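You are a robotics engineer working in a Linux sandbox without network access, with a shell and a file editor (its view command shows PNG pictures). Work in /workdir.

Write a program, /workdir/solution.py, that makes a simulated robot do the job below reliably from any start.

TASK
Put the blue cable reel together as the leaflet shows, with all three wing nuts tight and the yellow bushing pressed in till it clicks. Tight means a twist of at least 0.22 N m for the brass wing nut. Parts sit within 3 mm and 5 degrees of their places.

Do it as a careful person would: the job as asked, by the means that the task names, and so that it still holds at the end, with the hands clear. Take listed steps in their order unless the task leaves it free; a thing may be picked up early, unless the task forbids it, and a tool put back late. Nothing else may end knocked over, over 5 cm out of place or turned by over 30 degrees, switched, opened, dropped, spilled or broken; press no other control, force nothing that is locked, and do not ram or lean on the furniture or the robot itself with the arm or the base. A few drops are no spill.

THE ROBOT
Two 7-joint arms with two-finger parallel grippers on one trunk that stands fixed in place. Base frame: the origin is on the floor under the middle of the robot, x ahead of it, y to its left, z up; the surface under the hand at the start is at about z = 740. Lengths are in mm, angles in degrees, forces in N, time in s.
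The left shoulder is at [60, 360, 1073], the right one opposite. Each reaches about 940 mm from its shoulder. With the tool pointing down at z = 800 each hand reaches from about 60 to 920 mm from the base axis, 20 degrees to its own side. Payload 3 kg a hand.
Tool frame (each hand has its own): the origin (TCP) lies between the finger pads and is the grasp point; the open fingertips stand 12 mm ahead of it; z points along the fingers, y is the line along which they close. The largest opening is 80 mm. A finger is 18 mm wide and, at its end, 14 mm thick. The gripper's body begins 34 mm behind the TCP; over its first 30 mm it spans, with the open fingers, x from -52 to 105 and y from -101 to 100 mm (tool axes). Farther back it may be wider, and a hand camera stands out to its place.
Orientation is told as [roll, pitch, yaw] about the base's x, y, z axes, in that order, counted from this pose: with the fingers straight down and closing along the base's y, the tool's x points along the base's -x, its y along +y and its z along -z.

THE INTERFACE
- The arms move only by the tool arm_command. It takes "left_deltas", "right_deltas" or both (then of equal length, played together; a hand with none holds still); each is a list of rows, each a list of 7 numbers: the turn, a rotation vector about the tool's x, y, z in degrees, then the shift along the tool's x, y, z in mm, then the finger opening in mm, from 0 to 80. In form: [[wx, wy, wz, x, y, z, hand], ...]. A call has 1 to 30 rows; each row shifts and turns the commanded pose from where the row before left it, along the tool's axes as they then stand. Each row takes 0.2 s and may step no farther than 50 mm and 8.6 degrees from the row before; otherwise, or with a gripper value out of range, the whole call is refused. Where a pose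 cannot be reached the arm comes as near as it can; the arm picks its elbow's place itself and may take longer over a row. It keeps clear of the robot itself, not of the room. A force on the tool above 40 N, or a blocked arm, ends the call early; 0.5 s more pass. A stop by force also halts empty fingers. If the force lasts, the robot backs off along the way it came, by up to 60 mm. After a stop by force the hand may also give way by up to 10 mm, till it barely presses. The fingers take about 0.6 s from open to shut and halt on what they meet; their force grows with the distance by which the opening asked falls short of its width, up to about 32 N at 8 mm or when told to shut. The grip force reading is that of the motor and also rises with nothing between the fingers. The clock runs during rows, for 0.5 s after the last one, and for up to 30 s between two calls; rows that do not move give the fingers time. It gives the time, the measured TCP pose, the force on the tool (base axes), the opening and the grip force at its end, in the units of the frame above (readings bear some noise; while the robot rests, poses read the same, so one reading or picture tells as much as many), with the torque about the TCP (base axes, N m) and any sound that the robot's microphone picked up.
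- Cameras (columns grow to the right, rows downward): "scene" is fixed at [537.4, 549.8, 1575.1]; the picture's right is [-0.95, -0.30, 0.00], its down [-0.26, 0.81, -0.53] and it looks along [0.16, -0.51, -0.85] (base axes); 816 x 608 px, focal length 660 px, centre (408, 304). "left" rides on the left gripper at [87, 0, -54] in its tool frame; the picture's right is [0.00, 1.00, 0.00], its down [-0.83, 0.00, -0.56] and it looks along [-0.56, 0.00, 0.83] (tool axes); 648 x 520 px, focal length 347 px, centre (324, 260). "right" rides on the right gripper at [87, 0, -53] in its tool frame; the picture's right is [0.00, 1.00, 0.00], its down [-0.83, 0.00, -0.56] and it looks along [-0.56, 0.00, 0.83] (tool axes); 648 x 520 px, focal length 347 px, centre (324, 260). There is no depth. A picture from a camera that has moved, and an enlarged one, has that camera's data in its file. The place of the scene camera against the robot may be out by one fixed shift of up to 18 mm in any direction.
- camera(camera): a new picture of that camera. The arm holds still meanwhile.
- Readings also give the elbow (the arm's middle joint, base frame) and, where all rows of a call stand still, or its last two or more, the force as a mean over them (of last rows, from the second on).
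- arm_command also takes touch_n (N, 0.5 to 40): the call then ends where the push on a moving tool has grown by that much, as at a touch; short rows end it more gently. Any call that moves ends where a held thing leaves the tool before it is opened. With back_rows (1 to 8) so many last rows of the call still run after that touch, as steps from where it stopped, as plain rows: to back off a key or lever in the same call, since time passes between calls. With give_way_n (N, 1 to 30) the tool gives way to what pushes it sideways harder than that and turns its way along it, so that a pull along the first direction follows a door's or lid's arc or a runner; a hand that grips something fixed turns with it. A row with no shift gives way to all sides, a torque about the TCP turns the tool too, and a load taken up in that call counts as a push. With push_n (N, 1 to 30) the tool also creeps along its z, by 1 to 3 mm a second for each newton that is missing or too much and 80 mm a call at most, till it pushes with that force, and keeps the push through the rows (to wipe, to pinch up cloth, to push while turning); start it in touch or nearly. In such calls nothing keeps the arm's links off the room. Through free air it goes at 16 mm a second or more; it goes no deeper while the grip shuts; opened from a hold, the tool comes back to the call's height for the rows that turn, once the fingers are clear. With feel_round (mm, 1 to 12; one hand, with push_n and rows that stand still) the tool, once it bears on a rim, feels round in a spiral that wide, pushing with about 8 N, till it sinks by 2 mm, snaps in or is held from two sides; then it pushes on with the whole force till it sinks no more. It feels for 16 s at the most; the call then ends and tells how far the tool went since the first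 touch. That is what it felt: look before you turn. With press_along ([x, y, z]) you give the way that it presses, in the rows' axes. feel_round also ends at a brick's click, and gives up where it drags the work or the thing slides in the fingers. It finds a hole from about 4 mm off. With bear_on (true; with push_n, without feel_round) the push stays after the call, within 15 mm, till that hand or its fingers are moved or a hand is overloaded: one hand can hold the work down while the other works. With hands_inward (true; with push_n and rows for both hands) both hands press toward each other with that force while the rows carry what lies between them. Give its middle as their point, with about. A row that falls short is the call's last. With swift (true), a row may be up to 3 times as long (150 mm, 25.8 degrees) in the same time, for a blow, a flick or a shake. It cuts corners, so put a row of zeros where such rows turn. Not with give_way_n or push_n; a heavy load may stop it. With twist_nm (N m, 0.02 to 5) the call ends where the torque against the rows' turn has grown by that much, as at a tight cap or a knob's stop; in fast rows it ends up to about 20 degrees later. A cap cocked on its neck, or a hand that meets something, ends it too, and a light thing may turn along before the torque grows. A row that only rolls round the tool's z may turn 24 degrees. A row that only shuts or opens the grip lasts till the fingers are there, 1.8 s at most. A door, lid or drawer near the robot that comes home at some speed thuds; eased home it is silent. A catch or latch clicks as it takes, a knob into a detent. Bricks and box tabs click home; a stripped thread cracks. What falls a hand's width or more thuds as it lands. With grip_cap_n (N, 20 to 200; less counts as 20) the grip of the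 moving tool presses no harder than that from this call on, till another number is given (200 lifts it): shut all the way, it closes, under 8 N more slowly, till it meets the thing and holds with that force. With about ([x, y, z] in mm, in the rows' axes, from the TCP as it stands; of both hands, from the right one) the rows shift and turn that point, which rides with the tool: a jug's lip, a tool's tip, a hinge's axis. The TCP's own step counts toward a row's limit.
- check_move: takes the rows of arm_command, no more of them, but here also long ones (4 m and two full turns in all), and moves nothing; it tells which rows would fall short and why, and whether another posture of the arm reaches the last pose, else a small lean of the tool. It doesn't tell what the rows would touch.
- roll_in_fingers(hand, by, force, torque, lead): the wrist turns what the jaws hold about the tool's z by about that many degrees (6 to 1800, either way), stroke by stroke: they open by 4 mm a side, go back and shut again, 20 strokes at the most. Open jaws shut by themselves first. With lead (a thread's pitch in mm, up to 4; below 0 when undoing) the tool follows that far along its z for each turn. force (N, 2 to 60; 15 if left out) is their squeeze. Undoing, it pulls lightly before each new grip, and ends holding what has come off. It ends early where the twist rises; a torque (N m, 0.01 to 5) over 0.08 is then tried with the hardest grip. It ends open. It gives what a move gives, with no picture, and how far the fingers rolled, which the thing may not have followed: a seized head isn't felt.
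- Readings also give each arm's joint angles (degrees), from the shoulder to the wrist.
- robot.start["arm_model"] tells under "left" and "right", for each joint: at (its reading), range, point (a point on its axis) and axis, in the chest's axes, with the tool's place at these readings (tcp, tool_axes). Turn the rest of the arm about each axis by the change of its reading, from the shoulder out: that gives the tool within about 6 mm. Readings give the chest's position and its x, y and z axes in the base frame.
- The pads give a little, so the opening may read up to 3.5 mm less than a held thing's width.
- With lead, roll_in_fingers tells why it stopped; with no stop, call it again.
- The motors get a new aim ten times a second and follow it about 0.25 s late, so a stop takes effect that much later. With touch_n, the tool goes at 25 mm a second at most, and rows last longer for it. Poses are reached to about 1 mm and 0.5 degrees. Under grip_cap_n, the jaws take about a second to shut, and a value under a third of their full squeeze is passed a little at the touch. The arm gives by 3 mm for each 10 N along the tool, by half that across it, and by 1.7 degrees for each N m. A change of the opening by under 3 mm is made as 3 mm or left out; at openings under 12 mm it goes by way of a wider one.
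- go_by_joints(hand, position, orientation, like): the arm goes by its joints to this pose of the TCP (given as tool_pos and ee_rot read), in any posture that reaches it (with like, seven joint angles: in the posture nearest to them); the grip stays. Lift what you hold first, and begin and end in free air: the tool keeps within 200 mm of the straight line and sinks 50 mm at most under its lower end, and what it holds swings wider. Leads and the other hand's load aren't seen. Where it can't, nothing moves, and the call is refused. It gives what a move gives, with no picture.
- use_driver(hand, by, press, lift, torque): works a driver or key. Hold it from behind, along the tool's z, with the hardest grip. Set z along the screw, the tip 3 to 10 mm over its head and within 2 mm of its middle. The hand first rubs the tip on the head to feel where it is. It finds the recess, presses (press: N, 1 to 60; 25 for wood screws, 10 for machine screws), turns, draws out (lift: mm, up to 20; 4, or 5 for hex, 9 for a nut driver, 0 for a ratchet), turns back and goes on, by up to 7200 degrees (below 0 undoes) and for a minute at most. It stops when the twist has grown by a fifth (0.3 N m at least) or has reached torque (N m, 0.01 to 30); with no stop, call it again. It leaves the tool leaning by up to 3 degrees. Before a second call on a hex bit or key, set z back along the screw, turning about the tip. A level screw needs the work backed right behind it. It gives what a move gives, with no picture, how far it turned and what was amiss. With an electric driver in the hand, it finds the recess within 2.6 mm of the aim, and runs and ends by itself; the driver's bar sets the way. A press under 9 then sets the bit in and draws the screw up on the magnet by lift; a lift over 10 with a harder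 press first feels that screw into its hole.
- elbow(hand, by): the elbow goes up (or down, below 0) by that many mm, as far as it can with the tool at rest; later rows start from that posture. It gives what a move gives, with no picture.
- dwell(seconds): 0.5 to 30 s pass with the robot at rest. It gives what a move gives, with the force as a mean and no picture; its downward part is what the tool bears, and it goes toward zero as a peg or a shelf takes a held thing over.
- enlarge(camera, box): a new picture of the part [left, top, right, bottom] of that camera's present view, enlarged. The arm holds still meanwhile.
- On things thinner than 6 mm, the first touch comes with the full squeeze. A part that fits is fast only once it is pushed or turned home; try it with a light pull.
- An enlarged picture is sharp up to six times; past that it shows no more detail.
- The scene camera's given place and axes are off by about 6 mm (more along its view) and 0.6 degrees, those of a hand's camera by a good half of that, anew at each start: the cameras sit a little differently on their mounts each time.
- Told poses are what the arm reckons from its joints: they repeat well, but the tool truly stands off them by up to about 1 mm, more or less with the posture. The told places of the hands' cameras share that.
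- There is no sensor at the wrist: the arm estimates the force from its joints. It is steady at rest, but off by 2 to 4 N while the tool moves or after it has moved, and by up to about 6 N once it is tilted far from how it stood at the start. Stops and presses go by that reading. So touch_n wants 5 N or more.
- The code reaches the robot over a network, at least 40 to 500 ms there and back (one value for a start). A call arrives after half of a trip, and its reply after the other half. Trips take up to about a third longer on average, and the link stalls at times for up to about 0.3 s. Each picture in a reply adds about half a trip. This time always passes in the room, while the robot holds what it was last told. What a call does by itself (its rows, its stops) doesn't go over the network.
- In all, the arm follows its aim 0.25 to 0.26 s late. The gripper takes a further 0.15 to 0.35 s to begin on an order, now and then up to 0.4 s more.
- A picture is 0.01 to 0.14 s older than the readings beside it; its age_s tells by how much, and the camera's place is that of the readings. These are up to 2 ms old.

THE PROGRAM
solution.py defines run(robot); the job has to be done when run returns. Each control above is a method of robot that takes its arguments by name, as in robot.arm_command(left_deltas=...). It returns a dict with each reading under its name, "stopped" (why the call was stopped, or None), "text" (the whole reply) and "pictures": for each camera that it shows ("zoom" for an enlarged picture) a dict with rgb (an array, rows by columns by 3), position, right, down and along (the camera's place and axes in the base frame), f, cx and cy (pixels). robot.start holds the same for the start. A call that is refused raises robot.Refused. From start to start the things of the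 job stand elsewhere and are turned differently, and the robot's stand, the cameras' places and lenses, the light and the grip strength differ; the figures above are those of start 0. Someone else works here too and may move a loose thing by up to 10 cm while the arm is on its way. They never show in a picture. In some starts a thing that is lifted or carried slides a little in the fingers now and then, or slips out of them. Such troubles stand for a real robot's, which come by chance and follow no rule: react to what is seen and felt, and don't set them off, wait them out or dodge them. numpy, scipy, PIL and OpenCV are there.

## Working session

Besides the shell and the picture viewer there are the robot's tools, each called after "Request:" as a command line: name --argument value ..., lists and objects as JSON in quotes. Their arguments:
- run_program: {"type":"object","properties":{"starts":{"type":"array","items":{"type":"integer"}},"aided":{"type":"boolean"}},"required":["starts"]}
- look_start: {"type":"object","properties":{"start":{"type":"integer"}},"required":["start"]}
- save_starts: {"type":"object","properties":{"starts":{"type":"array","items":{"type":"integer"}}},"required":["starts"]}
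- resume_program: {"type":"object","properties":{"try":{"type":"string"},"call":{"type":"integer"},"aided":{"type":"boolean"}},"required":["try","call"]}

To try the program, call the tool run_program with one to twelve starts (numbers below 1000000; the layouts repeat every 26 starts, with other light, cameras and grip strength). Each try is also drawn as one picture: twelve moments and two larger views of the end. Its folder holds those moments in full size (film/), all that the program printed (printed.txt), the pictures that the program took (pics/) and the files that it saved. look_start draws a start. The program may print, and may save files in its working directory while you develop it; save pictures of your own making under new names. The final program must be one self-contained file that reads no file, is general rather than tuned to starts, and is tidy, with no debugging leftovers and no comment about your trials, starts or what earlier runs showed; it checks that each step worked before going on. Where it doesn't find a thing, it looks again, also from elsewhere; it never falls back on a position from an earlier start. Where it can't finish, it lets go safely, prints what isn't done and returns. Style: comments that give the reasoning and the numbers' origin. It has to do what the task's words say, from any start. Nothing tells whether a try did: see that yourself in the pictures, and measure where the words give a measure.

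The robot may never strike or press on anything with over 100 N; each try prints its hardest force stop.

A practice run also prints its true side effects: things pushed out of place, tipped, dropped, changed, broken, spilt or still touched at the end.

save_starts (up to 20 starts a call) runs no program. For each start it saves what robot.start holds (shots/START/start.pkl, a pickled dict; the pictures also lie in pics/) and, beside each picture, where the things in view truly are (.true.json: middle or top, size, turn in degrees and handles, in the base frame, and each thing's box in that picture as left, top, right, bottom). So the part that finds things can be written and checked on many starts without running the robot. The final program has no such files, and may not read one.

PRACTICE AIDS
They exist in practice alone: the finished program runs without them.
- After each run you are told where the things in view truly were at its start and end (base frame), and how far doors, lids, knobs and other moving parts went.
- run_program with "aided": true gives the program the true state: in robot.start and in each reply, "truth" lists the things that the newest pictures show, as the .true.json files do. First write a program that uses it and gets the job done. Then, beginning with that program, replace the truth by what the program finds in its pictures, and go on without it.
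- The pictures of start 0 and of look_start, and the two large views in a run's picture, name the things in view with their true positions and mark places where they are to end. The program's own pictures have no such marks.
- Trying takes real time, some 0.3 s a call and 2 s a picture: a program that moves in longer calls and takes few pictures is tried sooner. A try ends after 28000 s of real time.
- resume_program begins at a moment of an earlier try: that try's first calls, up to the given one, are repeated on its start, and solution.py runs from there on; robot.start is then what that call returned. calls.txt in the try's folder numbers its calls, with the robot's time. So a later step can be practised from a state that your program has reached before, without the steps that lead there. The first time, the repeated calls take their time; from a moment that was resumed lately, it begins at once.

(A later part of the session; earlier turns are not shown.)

```bash
cd /workdir && sed -n 1,420p src/e_job.py
```

```text
# ---------------------------------------------------------------- ways to hold the parts

# pose: the tool in the part's frame; cost: how much worse than the plain hold; opening: to come
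# with; width: what the gripper reads when it has the part.
Hold = collections.namedtuple("Hold", "pose cost opening width")

# Near the top, so that the fingertips stay over the neighbours that the part is set between.
PLAIN = {Tube: Hold(hand_pose(83 * UP, 0), 0, 56, 31.8),
         Stave: Hold(hand_pose(92 * UP, 90), 0, 30, 7.2),
         UpperFlange: Hold(hand_pose(29.5 * UP, 0), 0, 70, 44.8),
         Nut: Hold(hand_pose(15.5 * UP, 0), 0, 30, 13.6),
         Bushing: Hold(hand_pose(26 * UP, 0), 0, 64, 39.0)}


def fitting_holds(part):
    """The holds from above in which a part can go into its place."""
    plain = PLAIN[part]
    if part is Stave:
        # Off the middle, or leaning, the hand gets to the back of the comb too.
        return [plain._replace(pose=nudge(*Stave.axis) @ nudge(rz=offset) @ nudge(*plain.pose[:3, 3] - Stave.axis, ry=across)
                               @ nudge(rz=yaw) @ DOWN @ nudge(ry=along), cost=3 * abs(offset) + 6 * abs(along) + 20 * abs(across))
                for yaw in (-90, 90) for offset in (0, -10, 10) for along in (0, -8, 8, -15, 15) for across in (0, -3, 3, -6, 6)]
    if part is Nut:
        # The pads hold the hub; the wings fit between them up to 30 degrees askew.
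        return [plain._replace(pose=nudge(rz=yaw + askew) @ plain.pose, cost=10 * abs(askew))
                for yaw in (0, 180) for askew in (0, -18, 18)]
    return [plain._replace(pose=nudge(rz=yaw) @ plain.pose) for yaw in around(12)]


@functools.lru_cache(None)
def all_holds(part):
    """Also the holds from the side, for a part that lies, leans or is hemmed in."""
    plain = PLAIN[part]
    # Lines along which the pads can close: middle, yaw, opening, width.
    pinches = {Tube: [(z * UP, yaw, plain.opening, plain.width) for z in (80, 55) for yaw in around(12)],
               Stave: [((-5.4, 0, z), yaw, 80, 70.0) for z in (84, 66, 48) for yaw in (0, 180)]
               + [(Stave.axis + 71.5 * unit(offset) + 88 * UP, offset + yaw, 22, plain.width) for offset in (0, -18, 18) for yaw in (-90, 90)],
               UpperFlange: [],
               Nut: [(5 * UP, yaw, plain.opening, plain.width) for yaw in (0, 180, 20, 160, 200, 340)]
               + [(14 * UP, yaw, 50, 33.0) for yaw in (90, 270)],
               Bushing: [(16 * UP, yaw, plain.opening, plain.width) for yaw in around(24)]}[part]
    small = part.height < 25
    holds = [Hold(hand_pose(middle, yaw) @ nudge(ry=swing) @ nudge(x=aside, z=-back), 50 + abs(swing) + 5 * (back + abs(aside)), opening, width)
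             for middle, yaw, opening, width in pinches for back in (0, 3, 6, 8, 10, 12, 14) for aside in ((0, -5, 5) if small else (0,))
             for swing in (0, *np.outer((21, 38, 53, 70, 90, 112, 135, 160, 180)[:5 + 4 * small], (-1, 1)).flat)]

    def bites(hold):
        """Whether the part's whole width lies at least 1.5 mm within the pads' rims."""
        x, y, z = apply(inv(hold.pose), skin(part)[0][::5]).T
        between = y[(abs(x) < 7.5) & (z > -8) & (z < FINGERTIP - 1.5)]
        return len(between) > 0 and np.ptp(between) > hold.width - 1.5

    holds = fitting_holds(part) + list(filter(bites, holds))
    return holds + [hold._replace(pose=end_for_end(part) @ hold.pose) for hold in holds if part in (Stave, Tube)]


def rests(part):
    """Attitudes in which a part can be let go, the best first: standing, else lying level.

    The small parts right themselves from a tilt of 45 degrees.
    """
    for angle in {Nut: (0, 20, 33, Nut.on_side), Bushing: (0, 20, 33, 75), UpperFlange: (0,)}.get(part, (0, 90)):
        turns = [nudge(rx=tip) if part is Nut else nudge(ry=tip) for tip in {angle, -angle}]
        turns += [end_for_end(part)] * (part in (Stave, Tube) and angle == 0)
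        # The fingertips may come down 3 mm before the part does.
        yield angle, [nudge(*-apply(turn, UP * part.height / 2)[:2], 3 - apply(turn, skin(part)[0])[:, 2].min()) @ turn for turn in turns]


def squared(held, hold):
    """A part's pose in the tool's frame once the pads have turned it flat to them and centred it."""
    normal = held[:3, :3] @ unit(heading(hold.pose[:3, 1]))
    held = nudge(0, 0, 0, *np.degrees(np.cross(normal, (0, 1, 0)))) @ held
    return nudge(y=-apply(held, hold.pose[:3, 3])[1]) @ held


def approach(part, hold):
    """How far back along its fingers the hand has to start, for the tips to be 6 mm short of the part."""
    points = apply(inv(hold.pose), cloud(part))
    return FINGERTIP + 6 - points[abs(points[:, 0]) < 24, 2].min()


def clicked(reply):
    return re.search("heard:.*(snap|click)", reply["text"])


def about(point, angle):
    """A turn about the vertical through a point."""
    return nudge(*point) @ nudge(rz=angle) @ nudge(*-point)


# ---------------------------------------------------------------- the job

# The least share of a part's edges that has to be met in a picture. Wrong places meet about half.
SURE = {LowerFlange: 0.55, UpperFlange: 0.65, ClosedReel: 0.6, Tube: 0.6, Stave: 0.62, Nut: 0.45, Bushing: 0.5, Rod: 0.4}

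FOUND = {UpperFlange: 0.7, Tube: 0.66, Stave: 0.7, Nut: 0.55, Bushing: 0.6}     # the same, of several pictures at once

# Seats in the lower flange's frame, measured on parts pushed into place.
SEATS = {Tube: [nudge(z=17, rz=yaw) for yaw in around(12)],
         Stave: [nudge(z=8, rz=yaw) @ nudge(*-Stave.axis) for yaw in around(6) + 30],
         UpperFlange: [nudge(z=96, rz=yaw) for yaw in around(3)],
         Nut: [nudge(*rod[:2], 111) for rod in LowerFlange.rods],
         Bushing: [nudge(z=115, rz=yaw) for yaw in around(12)]}


class Thing:
    def __init__(self, part, pose):
        self.part, self.pose = part, pose


class Assembly:
    def __init__(self, robot):
        self.left, self.right = self.arms = Arm(robot, "left"), Arm(robot, "right")
        self.reel = None        # pose of the lower flange
        self.fitted = []        # (part, pose in the lower flange's frame) of all that is in place
        self.loose = []         # the things on the table
        self.busy = None        # the thing that was worked on last

    # ---- what is where

    def arm_on(self, side):
        """The hand on the side with that sign of y, with the other one out of its way."""
        arm, other = self.arms if side > 0 else self.arms[::-1]
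        if other.pose[1, 3] * other.outward < 390 or other.pose[2, 3] < 990:
            other.park()
        return arm

    def on_reel(self):
        return [(part, self.reel @ pose) for part, pose in self.fitted]

    def obstacles(self, but=None):
        return ([(LowerFlange, self.reel)] + self.on_reel()
                + [(thing.part, thing.pose) for thing in self.loose if thing is not but])

    def things(self, part):
        return [thing for thing in self.loose if thing.part is part]

    def seats(self, part):
        return [pose for kind, pose in self.fitted if kind is part]

    def free_seats(self, part):
        return [seat for seat in SEATS[part] if all(apart(seat, taken) > 30 for taken in self.seats(part))]

    @staticmethod
    def look_round(arm, place, yaws=(0, -80), back=120, z=1015):
        """Pictures of the table round a place. At yaw 0 it is seen from the robot's side, at -90 from the arm's own."""
        views = []
        for yaw in np.multiply(yaws, arm.outward):
            arm.travel(arm.within_reach(hand_pose((*(place - back * unit(yaw)[:2]), z), yaw), 60), grip=80)
            views.append(arm.look())
        return views

    @staticmethod
    def detect(part, views, count):
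        """Up to count standing parts of a kind, the surest first."""
        floor = TABLE + 8 * (part is Stave)     # the comb's base is 8 mm thick
        found = []
        finder = yellow_spots if part in (Nut, Bushing) else scan
        guesses = distinct([guess for view in views for guess in finder(part, view, floor, min(count + 2, 5))], 10)
        for guess in guesses:
            # Each picture is fitted on its own, as the cameras need not be calibrated yet. From
            # afar a model is too small to tell anything.
            near = sorted((view for view in views if apart(view.pose, guess) < SIGHT + 1.5 * (part.radius - Nut.radius)
                           and len(view.visible_edges(part, guess)) > 40), key=lambda view: apart(view.pose, guess))
            pose, share = max((locate(part, view, guess, 13, 9 if part is Stave else 180) for view in near[:3]),
                              key=lambda result: result[1], default=(None, 0))
            # The best of several pictures is held to a higher mark.
            if share > SURE[part] + 0.13:
                found.append((pose, share))
                if part is Stave:
                    # The staves are as brown as the table, but each one tells where its neighbours stand.
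                    guesses[:] = distinct(guesses + [pose @ nudge(*step) for step in Comb.steps], 10)
        return distinct([pose for pose, _ in sorted(found, key=lambda item: -item[1])], part.radius)[:count]

    def survey(self):
        """Finds all parts, looking from more places for as long as one is missing."""
        wanted = {LowerFlange: 1, UpperFlange: 1, Tube: 1, Stave: 6, Nut: 3, Bushing: 1}
        found = {part: [] for part in wanted}
        views = []
        for x, y in ((710, 230), (780, 120), (720, 350)):
            for side in (-1, 1):
                views += self.look_round(self.arm_on(side), np.array([x, side * y]))
            found = {part: found[part] if len(found[part]) == count else self.detect(part, views, count)
                     for part, count in wanted.items()}
            missing = [part.name for part, count in wanted.items() if len(found[part]) < count]
            if not missing:
                break
        else:
            raise Stuck("could not find every " + ", ".join(missing))
        self.reel = found.pop(LowerFlange)[0]
        self.loose = [Thing(part, pose) for part, poses in found.items() for pose in poses]
        middle = np.mean(found[Stave], 0)
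        self.loose.append(Thing(Comb, upright(middle[:3, 3], TABLE, heading(middle[:3, 0]))))
        self.stave_side = np.sign(middle[1, 3])

    def guesses(self, thing, views, centre):
        """Poses that the thing might have, in any attitude, within some 140 mm of a place."""
        part, others = thing.part, self.obstacles(thing)
        if part is UpperFlange:
            # It is too broad to rest other than nearly level: low down, or on the staves or rods.
            return [locate(part, view, guess, 10)[0] for view in views[:2] for floor in (0, 12, 100, 114)
                    for guess in scan(part, view, TABLE + floor, 2) if floor < 50 or apart(guess, self.reel) < 100]
        known = [pose for kind, pose in others if kind is part]
        if part in (Nut, Bushing):
            spots = [spot for floor in (TABLE, TABLE + 111) for spot in distinct([spot for view in views for spot in yellow_spots(part, view, floor, 6)], 12)
                     if (floor > TABLE) == (apart(spot, self.reel) < 120) and apart(spot, nudge(*centre)) < 200]
            spots = [spot for spot in spots if all(apart(spot, pose) > 15 for kind, pose in others if kind in (Nut, Bushing))]
            return [pose for spot in spots for pose in hunt(part, views, spot[None, :3, 3], 10, [])]
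        places = grid(120, 40) + (*centre, TABLE)
        relief = Relief([item for item in others if item[0] in (LowerFlange, UpperFlange, Comb)])
        raised = places + np.outer(np.minimum(relief.heights[relief.cells(places)] - TABLE, 16), UP)
        return hunt(part, views, np.unique(np.vstack([places, raised]), axis=0), 20, known)

    def find_again(self, thing):
        """Looks for a thing that is not where it was: there first, then all round. It may have fallen over."""
        part, others = thing.part, self.obstacles(thing)
        for shift in ((0, 0), (0, 0), *170 * unit(around(6) + 30)[:, :2]):
            centre = np.clip(thing.pose[:2, 3] + shift, (620, -450), (840, 450))
            views = self.look_round(self.arm_on(centre[1]), centre, (40, -35, -110, -185), 55, 970)
            near = [item for item in others if apart(item[1], nudge(*centre)) < 330 and item[0] is not Comb]
            fits = [fit_all(part, views, settled(part, guess), near) for guess in self.guesses(thing, views, centre)]
            for pose, share in sorted(fits, key=lambda item: -item[1] - 0.03 * item[0][2, 2]):
                if share > FOUND[part] and not any(alike(part, pose, other) for kind, other in others if kind is part):
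                    thing.pose = settled(part, pose)
                    return
        raise Stuck(f"lost the {part.name}")

    def top_flange(self):
        """The flange by which the reel is seen from above, and its pose in the reel's frame."""
        return (ClosedReel, self.seats(UpperFlange)[0]) if self.seats(UpperFlange) else (LowerFlange, np.eye(4))

    def see_reel(self, view, close=False):
        """Updates the reel's pose from a picture. False if it is not about where it was.

        From close by too little of it is seen to search for it; then it is only trimmed.
        """
        part, local = self.top_flange()
        others = ([item for item in self.on_reel() if item[0] is not UpperFlange]
                  + [(thing.part, thing.pose) for thing in self.loose if apart(thing.pose, self.reel) < 170])
        if close:
            pose, share = fit(part, view, self.reel @ local, (0.5, 0.5, 0.3, 0, 0, 0.1), others)
        else:
            pose, share = locate(part, view, self.reel @ local, 12, 15, others)
        if share > SURE[part]:
            self.reel = at_height(pose @ inv(local), TABLE)
        return share > SURE[part] - 0.2 * close

    def look_at_reel(self, arm, yaw=0.0, z=975.0):
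        """Finds the reel anew from above, also if it has been moved."""
        for _ in range(3):
            arm.travel(arm.within_reach(hand_pose((*(self.reel[:3, 3] - 40 * unit(yaw))[:2], z), yaw)))
            view = arm.look()
            if self.see_reel(view):
                return view
            part, local = self.top_flange()
            for guess in scan(part, view, TABLE + local[2, 3], 2):
                if apart(guess, self.reel) < 150:
                    yaw_before = heading((self.reel @ local)[:3, 0])
                    pose = locate(part, view, guess @ nudge(rz=yaw_before), 12)[0]
                    self.reel = at_height(pose @ inv(local), TABLE)
                    break
            z += 25
        raise Stuck("lost sight of the reel")

    def check_reel(self, arm):
        """Looks whether the parts on top are within the task's 3 mm and 5 degrees; any other is loose again."""
        doubtful = self.fitted[-1:] if self.seats(UpperFlange) else self.fitted
        for yaw in (0, -70 * arm.outward, -140 * arm.outward):
            view = self.look_at_reel(arm, yaw)
            doubtful = [item for item in doubtful if not self.is_seated(view, *item)]
            if not doubtful:
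                return
        self.fitted = [item for item in self.fitted if all(item is not other for other in doubtful)]
        strays = [Thing(part, self.reel @ seat) for part, seat in doubtful]
        self.loose += strays
        for thing in strays:
            self.busy = thing
            self.find_again(thing)

    def is_seated(self, view, part, seat):
        part, goal = ClosedReel if part is UpperFlange else part, self.reel @ seat
        others = [item for item in self.on_reel() if apart(item[1], goal) > 1]
        pose, share = fit(part, view, goal, (2, 2, 2, 1.5, 1.5, 2 if part.symmetry else 0), others)
        miss = inv(goal) @ pose
        return share > SURE[part] and norm(miss[:3, 3]) < 3 and norm(turn_of(miss)) < 4

    # ---- getting ready

    def best_place(self):
        """Where the reel is in reach of both hands and leaves the most room round the other parts."""
        room = {Nut: 115, Bushing: 75}      # from the rim, for the hand's body beside them
        outlines = [apply(thing.pose, cloud(thing.part)[:2000])[:, :2] for thing in self.loose]

        def cost(place):
            # The farthest wing nut stands some 40 mm beyond the middle.
            total = sum(3 * max(apart(place, arm.shoulder) - (REACH - 50), 0) for arm in self.arms) + 0.1 * apart(place, self.reel)
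            way = np.linspace(self.reel[:2, 3], place[:2, 3], 6)
            for thing, points in zip(self.loose, outlines):
                if thing is not self.left.thing and thing is not self.right.thing:
                    gaps = norm(points[:, None] - way, axis=2).min(0) - LowerFlange.radius
                    total += 50 * max(min(15, gaps[0] - 2) - gaps.min(), 0)
                    total += max(room.get(thing.part, -100) - apart(place, thing.pose) + LowerFlange.radius, 0) / 2
            return total

        # No nearer than x = 670, where the arms still have room to work side by side.
        return min((upright((x, y), TABLE) for x in range(670, 810, 6) for y in range(-60, 81, 6)), key=cost)

    def draw_reel_near(self):
        """Slides the lower flange into the hands' common reach by one of its rods."""
        arm = self.arm_on(self.stave_side)
        for _ in range(3):
            self.look_at_reel(arm)
            shift = (self.best_place() - self.reel)[:3, 3]
            if norm(shift) < 12:
                return
            # Drawn by the leading rod, the flange follows without turning.
            rod = max(apply(self.reel, LowerFlange.rods), key=lambda rod: rod @ shift)
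            yaw = heading(rod - self.reel[:3, 3])
            tool = min((hand_pose(rod + 100 * UP, yaw + flip) for flip in (0, 180)), key=lambda t: abs(arm.wrist(t)))
            arm.travel(at_height(tool, TABLE + 150), grip=36)
            before = self.reel
            if not self.see_reel(arm.look()):
                continue
            tool = self.reel @ inv(before) @ tool
            arm.go(at_height(tool, TABLE + 150))
            if not arm.move(tool, step=8, touch_n=8)["stopped"]:
                arm.set_grip(0)
                if arm.width > 3:
                    arm.move(nudge(*shift) @ arm.aim, step=8, touch_n=12)
                    self.reel = nudge(*(arm.pose - tool)[:2, 3]) @ self.reel
                arm.set_grip(30)
        self.look_at_reel(arm)

    def calibrate_cameras(self):
        for side in (-self.stave_side, self.stave_side):
            arm = self.arm_on(side)
            views = [self.look_at_reel(arm, yaw * arm.outward, z) for yaw, z in ((55, 950), (-25, 975), (-110, 930), (-190, 960))]
            self.reel, share = calibrate(views, self.reel)
            if share < SURE[LowerFlange]:
                raise Stuck(f"the {arm.side} camera's pictures do not agree")

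    # ---- taking a part

    def choose_hold(self, arm, thing, holds, targets):
        """The best hold that is clear and in reach where the thing is and at one of the targets, and that target."""
        obstacles = self.obstacles(thing)

        def strain(tool):
            stretch, wrist = arm.stretch(tool), abs(arm.wrist(tool))
            if stretch > 8 or wrist > 170 or tool[2, 2] > -0.05:
                return np.inf
            return 10 * max(stretch + 8, 0) + wrist / 5 + 5 * max(wrist - 145, 0)

        @functools.lru_cache(None)
        def can_take(index):
            hold = holds[index]
            tool = thing.pose @ hold.pose
            hover = tool @ nudge(z=-approach(thing.part, hold) - 12)
            return (all(is_clear(nudge(z=z) @ pose, hold.opening, obstacles) for z in (0, 40, 80) for pose in (tool, hover))
                    and arm.reaches(at_height(hover, CRUISE), hover, tool))

        ranked = []
        for index, hold in enumerate(holds):
            tool = thing.pose @ hold.pose
            if is_clear(tool, hold.opening, ()) and (first := hold.cost + strain(tool)) < np.inf:
                ranked += [(first + strain(target @ hold.pose), index, target) for target in targets]
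        tries = 0
        for cost, index, target in sorted(ranked, key=lambda item: item[0]):
            hold = holds[index]
            if cost < np.inf and tries < 25 and is_clear(target @ hold.pose, hold.width + 10, obstacles, 1) and can_take(index):
                tools = [pose @ hold.pose for pose in (thing.pose, target)]
                if arm.reaches(*[at_height(tool, z) for tool in tools for z in (CRUISE, tool[2, 3], CRUISE)]):
                    return hold, target
                tries += 1
        return None, None

    def grip(self, arm, thing, hold):
        """Looks closely, grips the thing and lifts it off."""
        part, back = thing.part, approach(thing.part, hold)
        arm.travel(thing.pose @ hold.pose @ nudge(z=-back - 12), grip=hold.opening)
        view, pose = arm.look(), thing.pose
        if pose[2, 2] > 0.9995:
            pose, share = locate(part, view, pose, 12, 16)
            if part is Stave:       # it may lean in the comb
                pose, share = fit(part, view, pose, (1, 1, 0.3, 0.3, 1.5, 2))
        else:
            pose, share = fit(part, view, pose, (1, 1, 0.3, 0.3, 0.3, 1), frame=nudge(*apply(pose, UP * part.height / 2)))
        tool = pose @ hold.pose
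        if share < SURE[part] or not is_clear(nudge(z=1) @ tool, hold.opening, self.obstacles(thing), 1):
            raise Astray(thing)
        thing.pose = pose
        arm.go(tool @ nudge(z=-back))
        # A low thing that lies is taken as deep as can be: with the fingertips on its floor.
        room = apply(tool, under_hand(hold.opening))[:, 2].min() - apply(pose, cloud(part))[:, 2].min()
        sink = room + 5 if pose[2, 2] < 0.9 and 0 < room < 3.5 else 0
        arm.move(tool, nudge(z=-sink) @ tool, step=5, touch_n=6 if sink else 8)
        if norm((arm.pose - tool)[:3, 3]) < 3 + sink:
            arm.set_grip(0)
            if abs(arm.width - hold.width) < 3.5:
                arm.thing, arm.hold, arm.held = thing, hold, squared(inv(arm.pose) @ pose, hold)
                arm.go(nudge(z=6) @ arm.aim, step=3)
                return
            arm.set_grip(hold.opening)
        arm.go(tool @ nudge(z=-back))
        raise Astray(thing)

    def free_spots(self, arm, thing):
        """Places on this arm's side of the table with room all round, the best first."""
        outlines = [(apply(pose, cloud(part)[:2000])[:, :2], 130 if part is LowerFlange else 60) for part, pose in self.obstacles(thing)]

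        def cost(place):
            gaps = [norm(points - place[:2, 3], axis=1).min() - thing.part.radius - room for points, room in outlines]
            return apart(place, thing.pose) - 10 * min(*gaps, 0) + 10 * max(apart(place, arm.shoulder) - REACH + 40, 0)

        near = int(570 + max(thing.part.radius, thing.part.height / 3))
        return distinct(sorted((upright((x, y * arm.outward), TABLE) for x in range(near, 860, 15) for y in range(60, 480, 15)), key=cost), 70)[:3]

    def set_down(self, arm, pose):
        """Carries what is held to a pose on the table, lowers it by touch and lets go."""
        arm.carry(pose, self.obstacles(arm.thing))
```

```bash
cd /workdir && sed -n 420,810p src/e_job.py; cat dev/wrap.py dev/sum.sh dev/seg.sh dev/res.sh dev/ed.py
```

```text
        arm.carry(pose, self.obstacles(arm.thing))
        tool = pose @ inv(arm.held)
        arm.move(nudge(z=12) @ tool, step=10, touch_n=8)
        arm.move(nudge(z=-12) @ tool, step=3, touch_n=6)
        back = approach(arm.thing.part, arm.hold)
        arm.set_grip(arm.hold.opening)
        arm.go(arm.aim @ nudge(z=-back), step=10)

    def stand_free(self, thing):
        """Stands a thing that lies or is hemmed in where there is room, or gets it a step nearer to that."""
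        part = thing.part
        for (angle, attitudes), side in itertools.product(rests(part), (thing.pose[1, 3], -thing.pose[1, 3])):
            arm = self.arms[int(side < 0)]
            spots = self.free_spots(arm, thing)
            if part.height < 25 and self.seats(UpperFlange) and angle < 45:
                # Beside so low a part the hand can lean far enough only on the brink of the reel.
                spots += [nudge(*95 * unit(way * arm.outward)) @ upright(self.reel[:3, 3], TABLE + 111) for way in (60, 100, 140)]
            targets = [spot @ nudge(rz=yaw) @ attitude for spot in spots for yaw in around(12) for attitude in attitudes]
            hold, target = self.choose_hold(arm, thing, all_holds(part), targets)
            if hold:
                self.grip(self.arm_on(side), thing, hold)
                self.set_down(arm, target)
                return
        self.drag_free(thing)

    def drag_free(self, thing):
        """Slides a thing that leaves no room for the fingers, with their tips pressed on top of it."""
        obstacles = self.obstacles(thing)
        relief, points = Relief(obstacles), apply(thing.pose, cloud(thing.part))
        middle = points.mean(0)
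        top = np.append(middle[:2], points[norm(points[:, :2] - middle[:2], axis=1) < 15, 2].max())
        arm = self.arm_on(middle[1])

        def crowding(shifts):
            moved = points[:300] + shifts[:, None]
            return np.clip(relief.heights[relief.cells(moved)] - moved[..., 2], 0, 10).mean()

        def cost(way):
            """How much it runs into on the way, how much is round it at the end, and how far off it is then."""
            return (3 * crowding(np.linspace(0, way, 8)) + crowding(way + grid(30, 15) - 8 * UP) + norm(way) / 1000
                    + max(apart(nudge(*middle + way), arm.shoulder) - (REACH - 130), 0) / 50)

        # Leaning back, the hand reaches further.
        leans = np.outer((0, 25, 42), unit(heading(middle - arm.shoulder[:3, 3]) - 90))
        tools = [hand_pose(top + 9 * np.sin(np.radians(norm(lean))) * UP, yaw, lean) @ nudge(z=-FINGERTIP) for lean in leans for yaw in around(24)]
        tools = [tool for tool in sorted(tools, key=lambda tool: 10 * tilt(tool) + abs(arm.wrist(tool)))
                 if arm.stretch(tool) < 8 and is_clear(tool, 14, obstacles, 2) and is_clear(nudge(z=60) @ tool, 14, obstacles, 2)]
        ways = [length * unit(angle) for length in (35, 70, 110) for angle in around(16) if (middle + length * unit(angle))[0] > 590]
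        for way, tool in itertools.product(sorted(ways, key=cost), tools):
            if (all(is_clear(nudge(*way * part) @ tool, 14, obstacles, 2) for part in (0.33, 0.67, 1))
                    and arm.reaches(at_height(tool, tool[2, 3] + 100), tool, nudge(*way) @ tool)):
                arm.travel(nudge(z=12) @ tool, grip=14)
                arm.move(nudge(z=-8) @ tool, step=3, touch_n=5)
                arm.move(nudge(*way) @ arm.aim, step=6, push_n=6, press_along=(-arm.pose[2, :3]).tolist())
                arm.rise()
                thing.pose = nudge(*way) @ thing.pose
                return
        raise Stuck(f"no way to grip the {thing.part.name}")

    def take(self, side, thing, seats):
        """Picks a thing up so that it can go to one of the seats. Returns the arm and that seat."""
        self.busy = thing
        for _ in range(6):
            arm = self.arm_on(side)
            hold, target = self.choose_hold(arm, thing, fitting_holds(thing.part), [self.reel @ seat for seat in seats])
            if hold:
                self.grip(arm, thing, hold)
                return arm, inv(self.reel) @ target
            self.stand_free(thing)
            self.find_again(thing)
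        raise Stuck(f"no way to grip the {thing.part.name}")

    def free_hands(self):
        """Stands what is held on the table and lifts both hands, a leaning one last."""
        for arm in sorted(self.arms, key=lambda arm: tilt(arm.pose)):
            if thing := arm.thing:
                foot = apply(thing.pose, cloud(thing.part))[:, 2].min()
                self.set_down(arm, nudge(*(self.free_spots(arm, thing)[0] - at_height(thing.pose, foot))[:3, 3]) @ thing.pose)
            arm.rise()

    def recover(self):
        """After a mishap: frees the hands, and finds the thing concerned and the reel anew."""
        self.free_hands()
        if self.busy in self.loose:
            self.find_again(self.busy)
        # The hand that is nearer to the middle has the shorter way.
        self.look_at_reel(self.arm_on(-self.left.pose[1, 3] - self.right.pose[1, 3]))

    # ---- putting a part in its place

    @staticmethod
    def see_held(arm):
        """A picture, in which the held part is found: it can slide and swing between the pads."""
        view = arm.look()
        if abs(arm.width - arm.hold.width) > 4:
            raise Astray(arm.thing)
        pose, share = locate_held(arm.thing.part, view, arm.thing.pose)
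        if share > 0.4:
            arm.thing.pose, arm.held = pose, inv(arm.pose) @ pose
        return view

    def bring(self, arm, wait):
        """Carries the held part to a pose in the reel's frame and looks at both. Returns the picture."""
        for _ in range(3):
            if apart(arm.thing.pose, self.reel @ wait) > 25:
                arm.carry(self.reel @ wait, self.obstacles(arm.thing))
            arm.move(self.reel @ wait @ inv(arm.held), step=10, rest=2, touch_n=8)
            view = self.see_held(arm)
            # The upper flange hides the reel, which was looked at just before it was fetched.
            if arm.thing.part is UpperFlange or self.see_reel(view, close=True):
                return view
            self.look_at_reel(arm)
        raise Stuck("lost sight of the reel")

    def lower(self, arm, seat, entry, touch):
        """Lowers the held part by touch from entry mm over its seat. Returns how high it stays."""
        tool = self.reel @ seat @ inv(arm.held)
        for goal in (at_height(tool, max(arm.aim[2, 3], tool[2, 3] + entry + 6)), nudge(z=entry + 3) @ tool, nudge(z=-8) @ tool):
            if arm.move(goal, step=4, rest=1, touch_n=touch)["stopped"]:
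                break
        return (arm.pose - tool)[2, 3]

    def insert(self, arm, seat, wait, entry, touch=6):
        """Sets the held part in its seat. wait: where to look at both; entry: the height at which they meet."""
        for shift in [(0, 0), (0, 0), *1.3 * unit(around(4))[:, :2]]:
            self.bring(arm, seat @ wait)
            if -5 < self.lower(arm, seat @ nudge(*shift), entry, touch) < 2.5:
                return
            arm.go(nudge(z=wait[2, 3]) @ at_height(arm.aim, (self.reel @ seat @ inv(arm.held))[2, 3]), step=6)
        raise Astray(arm.thing)

    def let_go(self, arm, seat):
        """Opens just enough to keep off the neighbours."""
        self.loose.remove(arm.thing)
        self.fitted.append((arm.thing.part, seat))
        arm.set_grip(arm.width + 12)
        arm.go(nudge(z=22) @ arm.aim, step=8)

    # ---- the leaflet's steps

    def fit_tube(self):
        tube = self.things(Tube)[0]
        arm, seat = self.take(tube.pose[1, 3], tube, SEATS[Tube])
        # The spigot stands 13 mm proud of the tube's seat.
        self.insert(arm, seat, nudge(z=21), 13)
        self.let_go(arm, seat)
        self.check_reel(arm)

    def next_slot(self, also_taken=()):
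        """A free slot beside the staves that are in, and the turn that makes it face the comb."""
        taken = [*self.seats(Stave), *also_taken]
        free = [slot for slot in SEATS[Stave] if all(apart(slot, other) > 30 for other in taken)]
        beside = [slot for slot in free if any(apart(slot, other) < 80 for other in taken)] or free
        return min(((slot, wrap(60 * self.stave_side - heading((self.reel @ slot)[:3, 0]))) for slot in beside),
                   key=lambda item: abs(item[1] - 20 * self.stave_side * bool(also_taken)), default=(None, None))

    def fit_stave(self):
        """Each stave goes in beside the last, so the leaflet's three neighbours come first."""
        slot, _ = self.next_slot()
        stave = min(self.things(Stave), key=lambda thing: apart(thing.pose, self.reel) + 3 * tilt(thing.pose))
        arm, slot = self.take(self.stave_side, stave, [slot])
        # It comes in from outside, where its slanting sides leave room, 9 mm over the groove's floor.
        self.insert(arm, slot, nudge(x=20, z=17), 9)
        # By the stave, the reel is turned until the next slot faces the comb. After the last one, two
        # rods are turned to the side that has two wing nuts.
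        turn = self.next_slot([slot])[1]
        if turn is None:
            side = np.sign(np.median([nut.pose[1, 3] for nut in self.things(Nut)]))
            turn = wrap(-90 * side - heading(self.reel[:3, 0]), 120)
        shift = (self.best_place() - self.reel)[:3, 3]
        shift *= 15 / max(norm(shift), 15)
        moves = [nudge(*shift * part) @ about(self.reel[:3, 3], np.clip(turn, -75, 75) * part) for part in np.arange(1, 13) / 12]
        tool = arm.pose
        if arm.reaches(moves[-1] @ tool):
            arm.move(*[move @ tool for move in moves], touch_n=14)
            self.reel = upright((arm.pose @ inv(tool) @ self.reel)[:3, 3], TABLE, heading((arm.pose @ inv(tool) @ self.reel)[:3, 0]))
        self.let_go(arm, slot)
        self.check_reel(arm)

    def fit_upper_flange(self):
        flange = self.things(UpperFlange)[0]
        self.look_at_reel(self.arm_on(flange.pose[1, 3]))
        arm, seat = self.take(flange.pose[1, 3], flange, SEATS[UpperFlange])
        # The rods' tips meet its underside 19 mm before it seats.
        self.insert(arm, seat, nudge(z=32), 20, touch=8)
        self.let_go(arm, seat)
        self.check_reel(arm)

    def hold_reel(self, holder, rod):
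        """Presses the reel down with shut fingers, leaning away from the hand that turns a nut."""
        centre = at_height(self.reel, TABLE + 111)[:3, 3]       # on the upper flange's plate
        # At least 130 degrees round from the rod the two hands clear each other.
        angles = [angle for angle in around(36) if abs(wrap(angle - heading(rod - centre))) >= 130]
        for angle in sorted(angles, key=lambda angle: abs(wrap(angle - 95 * holder.outward))):
            tool = hand_pose(centre + 96 * unit(angle) + 14 * UP, angle + 180, 38 * unit(angle + 90))
            outside = nudge(*60 * unit(angle)) @ at_height(tool, 975)
            if holder.reaches(outside, tool):
                holder.travel(outside, grip=0)
                holder.go(nudge(z=12) @ tool, rest=1)
                if holder.move(nudge(z=-12) @ tool, step=3, touch_n=6)["stopped"]:
                    holder.move(rest=4, push_n=10, bear_on=True, press_along=(-holder.pose[2, :3]).tolist())
                    return outside
        raise Stuck("the other hand cannot hold the reel")

    def start_nut(self, arm, seat):
        """Sets the held nut on its rod, whose tip then reaches 5 mm into it, and gives it half a turn."""
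        for _ in range(4):
            view = self.bring(arm, nudge(z=26) @ seat)
            goal = at_height(self.reel @ seat, TABLE)
            rod, share = locate(Rod, view, goal, 7, 0, [(Nut, arm.thing.pose)])
            here = inv(self.reel) @ nudge(*(rod - goal)[:2, 3] * (share > SURE[Rod])) @ self.reel @ seat
            if self.lower(arm, here, 11, 5) > 9:
                arm.move(rest=3, push_n=4, feel_round=2)
            if 3 < (arm.thing.pose - self.reel @ seat)[2, 3] < 9:
                # A light push lets the thread catch.
                arm.move(*[about(arm.thing.pose[:3, 3], -angle) @ arm.aim for angle in range(30, 181, 30)], push_n=3)
                return
            arm.go(nudge(z=20) @ arm.aim, step=6)
        raise Astray(arm.thing)

    def screw_down(self, arm, holder, nut, first, fresh):
        """Turns a nut on its rod clockwise until it is tight. fresh: it has just had its first half turn.

        Angles count clockwise from the yaw first. The thread has a pitch of 1 mm and is 6 mm long.
        Past the seat the twist was measured to grow by 0.003 N m a degree.
        """
        rod, height = nut.pose[:2, 3], 5.5 if fresh else nut.pose[2, 3] - TABLE - 111
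        turned = (first - heading(nut.pose[:3, 0]) + 10) % 180 - 10

        def over(angle, lift=0.0):
            # The fingertips follow the hub down, and stay 5 mm over the flange.
            return hand_pose((*rod, TABLE + 128 + max(height + lift, 2)), first - angle)

        def wind_back(angle, to, lift=0.0):
            # Lifted 19 mm, the fingertips pass over the wings.
            arm.move(over(angle, lift), over(angle, 19), over(to, 19), over(to, 8), over(to, lift), turn=22)
            if (arm.pose - over(to, lift))[2, 3] > 3.5:
                raise Astray(nut)

        if fresh:
            # While the nut runs free, the fingers stand astride its hub and push the wings, which lag
            # 38 degrees behind. At the seat the wings start to press the jaws apart.
            turned = 180
            arm.set_grip(22)
            arm.go(over(turned), grip=18)
            while arm.squeeze < 2.5 and height > 0:
                wind_back(turned - 20, 0)
                # Near the seat the strokes are cut short, or the whole reel would turn along.
                for turned in range(210 if height > 1 else 70, 211, 70):
                    arm.move(over(turned), turn=22)
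                    if arm.squeeze >= 2.5:
                        break
                height -= 0.5
            turned -= 38
            arm.set_grip(24)
            arm.go(over(turned, 6.3))
        else:
            arm.travel(over(turned, 19), grip=24)
            wind_back(turned, turned, 6.3)

        # The rest is done with the reel held and the jaws shut on the wings, level with the rod's tip.
        # 130 degrees past the seat make 0.39 N m.
        outside = self.hold_reel(holder, np.append(rod, 0))
        to_go, twist = 130 if fresh else 30, 0.0
        for _ in range(24):
            if turned > 190:
                wind_back(turned, turned - 180, 6.3)
                turned, height = turned - 180, max(height - 0.5, 0)
            arm.set_grip(0)
            if not 2 < arm.width < 7:
                break
            goal = min(turned + to_go, 210)
            stopped = arm.move(over(goal, 6.3), turn=6, twist_nm=1.3)["stopped"]
            # The wrist's friction falsifies the twist reading by up to 0.25 N m, but not its drop on
            # letting go. Pads that pinch the rod as well add about 0.2 N m.
            loaded = arm.twist - 0.2 * (arm.width > 4)
            arm.set_grip(24)
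            turned, to_go, twist = goal, to_go - (goal - turned), 1.0 if stopped else loaded - arm.twist
            if twist > (0.3 if to_go < 1 else 0.7):
                break
            to_go = to_go or np.clip((0.42 - twist) / 0.003, 30, 130)
        arm.set_grip(24)
        arm.rise()
        holder.go(nudge(z=15) @ holder.aim, outside)
        nut.pose = upright(rod, TABLE + 111 + height, yaw_and_lean(arm.pose)[0])
        if twist <= 0.3:
            raise Astray(nut)

    def is_on_rod(self, nut, seat):
        x, y, z = (inv(self.reel @ seat) @ nut.pose)[:3, 3]
        return np.hypot(x, y) < 6 and -4 < z < 10 and nut.pose[2, 2] > 0.95

    def fit_nut(self):
        pairs = itertools.product(sorted(self.things(Nut), key=lambda thing: thing.pose[1, 3]),
                                  sorted(self.free_seats(Nut), key=lambda seat: (self.reel @ seat)[1, 3]))
        # A nut that a mishap has left on its rod must not be pulled at.
        nut, seat = min(pairs, key=lambda pair: not self.is_on_rod(*pair))
        self.busy, fresh = nut, not self.is_on_rod(nut, seat)
        side = (self.reel @ seat - self.reel)[1, 3]
        arm = self.arm_on(side)
        # Over these strokes the camera stays on the side away from the other hand.
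        first = 95 - 90 * np.sign(side)
        if fresh:
            self.look_at_reel(arm)
            arm, seat = self.take(side, nut, [seat @ nudge(rz=first + 6 + flip - heading(self.reel[:3, 0])) for flip in (0, 180)])
            if abs(wrap(yaw_and_lean(self.reel @ seat @ arm.hold.pose)[0] - first)) > 90:
                seat = seat @ nudge(rz=180)
            self.start_nut(arm, seat)
        self.screw_down(arm, self.arms[arm is self.left], nut, first, fresh)
        self.loose.remove(nut)
        self.fitted.append((Nut, upright(seat[:2, 3], 111, heading((inv(self.reel) @ nut.pose)[:3, 0]))))

    def fit_bushing(self):
        bushing = self.things(Bushing)[0]
        self.look_at_reel(self.arm_on(bushing.pose[1, 3]))
        arm, seat = self.take(bushing.pose[1, 3], bushing, SEATS[Bushing])
        # Set in the collar it rests 1 mm over its seat, with its cap 12 mm over its foot.
        self.insert(arm, nudge(z=1) @ seat, nudge(z=22), 11)
        arm.set_grip(arm.width + 12)
        # Opened by 22 mm, the fingertips bear on the cap on both sides of its bore.
        tool = hand_pose(apply(self.reel @ seat, (Bushing.height + FINGERTIP) * UP), yaw_and_lean(arm.pose)[0])
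        # The arm was measured to give by 0.65 mm a newton. Short steps add 4 N each, up to the robot's
        # own stop at 40 N; long ones overrun that stop by up to 12 N, for the stiffest fit of 45 N.
        for step in (2.5, 8, 8):
            arm.go(nudge(z=10) @ tool, step=6)
            arm.set_grip(22)
            reply = arm.move(nudge(z=-6) @ tool, step=2, touch_n=6)
            if abs(arm.pose - tool)[2, 3] > 4:
                arm.rise()
                raise Astray(bushing)
            for _ in range(int(40 / step)):
                if not clicked(reply):
                    reply = arm.press(step)
                    if reply["stopped"]:
                        break
            if clicked(reply):
                self.loose.remove(bushing)
                self.fitted.append((Bushing, seat))
                arm.rise()
                return
        raise Stuck("the bushing does not click")

    def remaining(self):
        """The parts still to be fitted, in the leaflet's order, each with its step."""
        order = ((Tube, 1, self.fit_tube), (Stave, 6, self.fit_stave), (UpperFlange, 1, self.fit_upper_flange),
                 (Nut, 3, self.fit_nut), (Bushing, 1, self.fit_bushing))
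        return [(part, step) for part, count, step in order for _ in range(count - len(self.seats(part)))]

    def assemble(self):
        self.survey()
        self.draw_reel_near()
        self.calibrate_cameras()
        # A part that slips or is moved is an everyday matter; being stuck gets three more tries in all.
        patience = {Astray: 18, Stuck: 3}
        upset = False
        while self.remaining():
            try:
                if upset:
                    self.recover()
                upset = False
                self.remaining()[0][1]()
            except (Astray, Stuck) as mishap:
                upset, self.busy = True, getattr(mishap, "thing", self.busy)
                patience[type(mishap)] -= 1
                if patience[type(mishap)] < 0:
                    raise

    def withdraw(self):
        """Takes the hands away. What is still held is let go only once it rests on something."""
        with contextlib.suppress(Stuck, Astray):
            self.free_hands()
        for arm in self.arms:
            with contextlib.suppress(Stuck, Astray):
                if arm.thing:
                    arm.move(at_height(arm.aim, TABLE), step=5, touch_n=6)
                    arm.set_grip(arm.hold.opening)
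                arm.park()


def run(robot):
    job = Assembly(robot)
    try:
        job.assemble()
        print("The reel is together.")
    except (Stuck, Astray, robot.Refused) as reason:
        print(f"Stopped: {reason}. Not fitted: {', '.join(part.name for part, _ in job.remaining())}.")
    finally:
        job.withdraw()


# ================= DEV WRAPPER =================
import pickle as _pk, sys as _sys, traceback as _tb, time as _time
np.set_printoptions(precision=1,suppress=True,linewidth=220)
_LOG=open('log.txt','w'); _print=print
def _log(*a): _print(*a,file=_LOG,flush=True)
def print(*a): _print(*a); _log(*a)
_T0=_time.time()
_S=dict(n=0,truth={},views=[],fits=[])
_NAMES={'lower flange':'lower reel flange','upper flange':'upper reel flange','axle tube':'axle tube','stave':'barrel stave','wing nut':'brass wing nut','bushing':'axle bushing'}
def _d(T): return '%s y%.1f t%.1f'%(T[:3,3],heading(T[:3,0]),tilt(T))
def _who(k=2):
    f=_sys._getframe(k); out=[]
    while f and len(out)<2:
        n=f.f_code.co_name
        if n not in('move','go','command','set_grip','rise','travel','<listcomp>','<lambda>','w','look','<genexpr>') and not n.startswith('_'): out.append(n)
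        f=f.f_back
    return '<'.join(out)
class _Robot:
    def __init__(s,r): s.r=r; s.start=r.start; s.Refused=r.Refused
    def __getattr__(s,name):
        def w(**kw):
            r=getattr(s.r,name)(**kw); _S['n']+=1; _S['last']=r
            if name=='camera':
                _S['truth']=r.get('truth',[])
                if not _S['views']: _log('camera keys',list(r))
            if name=='arm_command' and 'crack' in r['text']: _print('CRACK',_S['n'])
            if name=='check_move' and 'fall short' in r['text']: _log(_S['n'],'check',_who(),r['text'][:130].replace('\n',' '))
            return r
        return w
_cmd=Arm.command
def _command(s,rows,**kw):
    r=_cmd(s,rows,**kw)
    extra=[l for l in r['text'].split('\n') if not l.startswith(('t:','left_','right_','chest','left joints','right joints'))]
    y,l=yaw_and_lean(s.pose)
    if 'thud' in r['text'] or 'left the tool' in r['text']: _print('DROP',_S['n'],_who(),s.pose[:3,3])
    extra=[e.replace('the force on the tool changed by as much as was asked','touch').replace('; the commanded pose is now the measured one','') for e in extra]
    _log(_S['n'],s.side[0],_who(),s.pose[:3,3],'y%.1f l%.1f'%(y,norm(l)),'f',np.array(r[s.side+'_force']),'m%.2f'%r[s.side+'_ft_torque'][2],'w',s.width,'g',s.squeeze,'q7 %d'%r[s.side+'_joint angles'][6],'t%d r%d'%(r['t'],_time.time()-_T0),' '.join(extra)[:260])
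    return r
Arm.command=_command
_look=Arm.look
def _lk(s):
    v=_look(s); v.n=_S['n']; v.truth=_S['truth']
    _S['views'].append(dict(n=v.n,side=s.side,tool=v.tool,opening=v.opening,truth=v.truth,who=_who(),mount=s.mount,lens=s.lens)); return v
Arm.look=_lk
def _err(part,T,v):
    ts=[t for t in getattr(v,'truth',[]) if t['name']==_NAMES.get(part.name)]
    if not ts: return ''
    c=apply(T,np.array([-3.9 if part is Stave else 0,0,part.height/2])); t=min(ts,key=lambda t:norm(c-t['centre']))
    ye=wrap(heading(T[:3,0])-t['yaw']-(90 if part is Stave else 0),part.symmetry) if part.symmetry else 0
    return 'ERR %s y%.1f truetilt %s'%(c-t['centre'],ye,t.get('tilt'))
_fit=fit
def fit(part,view,pose,sigma,others=(),frame=None):
    T,sh=_fit(part,view,pose,sigma,others,frame); who=_who(); views=[view]
    if _S['fits'] and _S['fits'][-1]['views']==[view.n] and abs(_S['fits'][-1]['T']-T).max()<.3: return T,sh
    _S['fits'].append(dict(part=part.name,views=[v.n for v in views],T=T,T0=pose,share=sh,who=who,others=[(p.name,q) for p,q in others]))
    if 'detect' not in who and 'guesses' not in who: _log('    fit',who,part.name,[v.n for v in views],'%.2f'%sh,_d(T),_err(part,T,views[-1]),('inhand %s %s'%((inv(frame)@T)[:3,3],turn_of(inv(frame)@T@inv(pose)@frame)) if frame is not None else ''))
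    return T,sh
_fa=Assembly.find_again
def _find_again(s,t):
    _fa(s,t); _log('    FOUND',t.part.name,_d(t.pose),'z2 %.2f xup %.2f'%(t.pose[2,2],t.pose[2,0]),_err(t.part,t.pose,type('v',(),dict(truth=_S['truth']))))
Assembly.find_again=_find_again
_fall=fit_all
def fit_all(part,views,pose,others):
    T,sh=_fall(part,views,pose,others); _S['fits'].append(dict(part=part.name,views=[v.n for v in views],T=T,T0=pose,share=sh,who='all',others=[(p.name,q) for p,q in others]))
    if sh>.45: _log('      all',part.name,'%.2f'%sh,_d(T),_err(part,T,views[-1]))
    return T,sh
_ch=Assembly.choose_hold
def _choose_hold(s,arm,t,holds,targets):
    h,T=_ch(s,arm,t,holds,targets)
    if h: _log('    HOLD',arm.side,t.part.name,'cost %.0f w%.0f lean %.0f -> %.0f'%(h.cost,h.width,tilt(t.pose@h.pose),tilt(T@h.pose)),_d(T))
    return h,T
Assembly.choose_hold=_choose_hold
_cal=calibrate
def calibrate(views,pose):
    T,sh=_cal(views,pose); m=views[0].arm.mount
    _log('    CAL',views[0].arm.side,'%.2f'%sh,m[:3,3],np.round(turn_of(m),2).tolist(),_d(T),_err(LowerFlange,T,views[-1])); _S['mount_'+views[0].arm.side]=m
    return T,sh
_run=run
def _save(job,name):
    _S.setdefault('states',{})[_S['n']]=dict(name=name,reel=job.reel,fitted=[(p.name,q) for p,q in job.fitted],loose=[(t.part.name,t.pose) for t in job.loose],mounts=[a.mount for a in job.arms],grips=[a.grip for a in job.arms],extra={k:v for k,v in vars(job).items() if k=='stave_side'})
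    _log('== STATE',_S['n'],name)
def _load(job,st):
    P={p.name:p for p in(LowerFlange,UpperFlange,Tube,Stave,Nut,Bushing,Comb)}
    job.reel=np.array(st['reel']); job.fitted=[(P[p],np.array(q)) for p,q in st['fitted']]; job.loose=[Thing(P[p],np.array(q)) for p,q in st['loose']]
    for a,m,g in zip(job.arms,st['mounts'],st['grips']): a.mount=np.array(m); a.doubt=.3; a.grip=g; _S['mount_'+a.side]=a.mount
    for k,v in st['extra'].items(): setattr(job,k,v)
for _n in('calibrate_cameras','fit_tube','fit_stave','fit_upper_flange','fit_nut','fit_bushing','recover'):
    def _mk(f,n=_n):
        def g(s,*a):
            try: r=f(s,*a)
            except Astray as e:
                _log('!! ASTRAY',n,e,_d(e.thing.pose),'line',[x.name for x in _tb.extract_tb(e.__traceback__)][1:]); _print('astray',_S['n'],n,e); _save(s,'astray %d'%s.loose.index(e.thing)); raise
            except Stuck as e:
                _log('!! STUCK',n,e,'line',[x.name for x in _tb.extract_tb(e.__traceback__)][1:]); _print('stuck',_S['n'],n,e); _save(s,'stuck'); raise
            _save(s,n); return r
        g.__name__='_g'; return g
    setattr(Assembly,_n,_mk(getattr(Assembly,_n)))
def _resume(robot,st):
    job=Assembly(robot); _load(job,st)
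    job.survey=job.draw_reel_near=job.calibrate_cameras=lambda: None
    return job
def _truth(arm,*names):
    v=arm.look(); _log('   TRUE',[(t['name'][-5:],t['centre'],t['yaw'],t.get('tilt')) for t in v.truth if any(n in t['name'] for n in names)]); return v
_sg=Arm.set_grip
def _set_grip(s,o):
    _sg(s,o)
    if o==24 and globals().get('TRUTH',1) and s.robot.start.get('truth'): _truth(s,'wing nut','upper')
Arm.set_grip=_set_grip
def run(robot):
    try: globals().get('experiment',_run)(_Robot(robot))
    except Exception: print(_tb.format_exc()[-700:])
    _S.pop('last',None); _pk.dump(_S,open('log.pkl','wb'))
#!/bin/bash
# sum.sh RUN: the short story of a run
for f in $(ls /workdir/runs/$1*/log.txt); do echo "#### $f"
grep -hE "FOUND|STUCK|ASTRAY|Stopped|DROP|thud|crack|drag_free<|check |snap|out of reach|force on the tool|Error" $f | sed 's/; the commanded.*//; s/ f \[[^]]*\]//; s/stops so far.* N//' | cut -c1-${W:-170} | head -${N:-24}
grep -hE "HOLD" $f | sed -E 's/ *HOLD (.)[a-z]* .*(...) cost ([0-9]+) w[0-9]+ lean ([0-9]+) -> ([0-9]+).*/\1:\2:\3:\4/' | tr '\n' ' '; echo
grep -hE "^== STATE" $f | awk '{printf "%s:%s ",$3,$4}' | sed 's/fit_//g'; echo
python3 - $f <<'P'
import re,sys
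L=open(sys.argv[1]).read().split('\n'); out=[]; prev=None
for l in L:
    m=re.match(r'(\d+) (.) screw_down\S* \[(.*?)\] y(\S+) .* m(\S+) w (\S+)',l)
    if m:
        c=(m[1],float(m[4]),float(m[5]),float(m[6]))
        if prev and prev[3]<7 and c[3]>20 and int(c[0])==int(prev[0])+1: out.append('%s:%.2f/w%.1f'%(c[0],prev[2]-c[2],prev[3]))
        prev=c
print('twists',*out)
print('min shares',{k:min([float(m[1]) for l in L if (m:=re.search(k+r' \[\d+\] (\S+)',l))] or [9]) for k in('is_seated<check_reel stave','see_reel<bring lower flange','see_reel<bring upper flange')},'lowers',sum('lower<' in l and 'touch' in l for l in L))
P
done
#!/bin/bash
# seg.sh RUN FROM TO [grep -v pattern]: calls FROM..TO of a log, shortened
awk -v a=$2 -v b=$3 '/^[0-9]+ /{n=$1} n>=a&&n<=b' /workdir/runs/$1*/log.txt | grep -vE "${4:-hold_reel}" | sed 's/stopped in row [0-9]* ([a-z ]*)://; s/; the commanded.*//; s/ q7.* r[0-9]\+//; s/screw_down<fit_nut/sd/; s/(.lange., \[[^]]*\], [-0-9.]*, [0-9]*),//; s/.g nut., //g; s/  */ /g' | if [ -n "$FORCE" ]; then cat; else sed 's/ f \[[^]]*\]//'; fi | cut -c1-${W:-170}
#!/bin/bash
# res.sh RUN CALL [extra python]: builds a solution that goes on from a saved state
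cd /workdir; (python3 dev/state.py $1 $2; echo "$3"; cat <<'E2'
def experiment(robot):
    job=_resume(robot,STATE)
    if STATE['name'].startswith('astray'): job.busy=job.loose[int(STATE['name'].split()[1])]; job.recover()
    globals()['Assembly']=lambda r: job
    _run(robot)
E2
) > /tmp/x.py; ./mk.sh dev /tmp/x.py
def sub(f,a,b,n=1):
    f='/workdir/'+f; s=open(f).read()
    assert s.count(a)>=1,('missing',a[:60]); assert n==0 or s.count(a)==n,('count',s.count(a),a[:60])
    open(f,'w').write(s.replace(a,b))
def between(f,a,b,new):
    f='/workdir/'+f; s=open(f).read(); i=s.index(a); j=s.index(b,i) if b else len(s)
    open(f,'w').write(s[:i]+new+s[j:])
A,B,C,D,E='src/a_geometry.py','src/b_parts.py','src/c_vision.py','src/d_arm.py','src/e_job.py'
```

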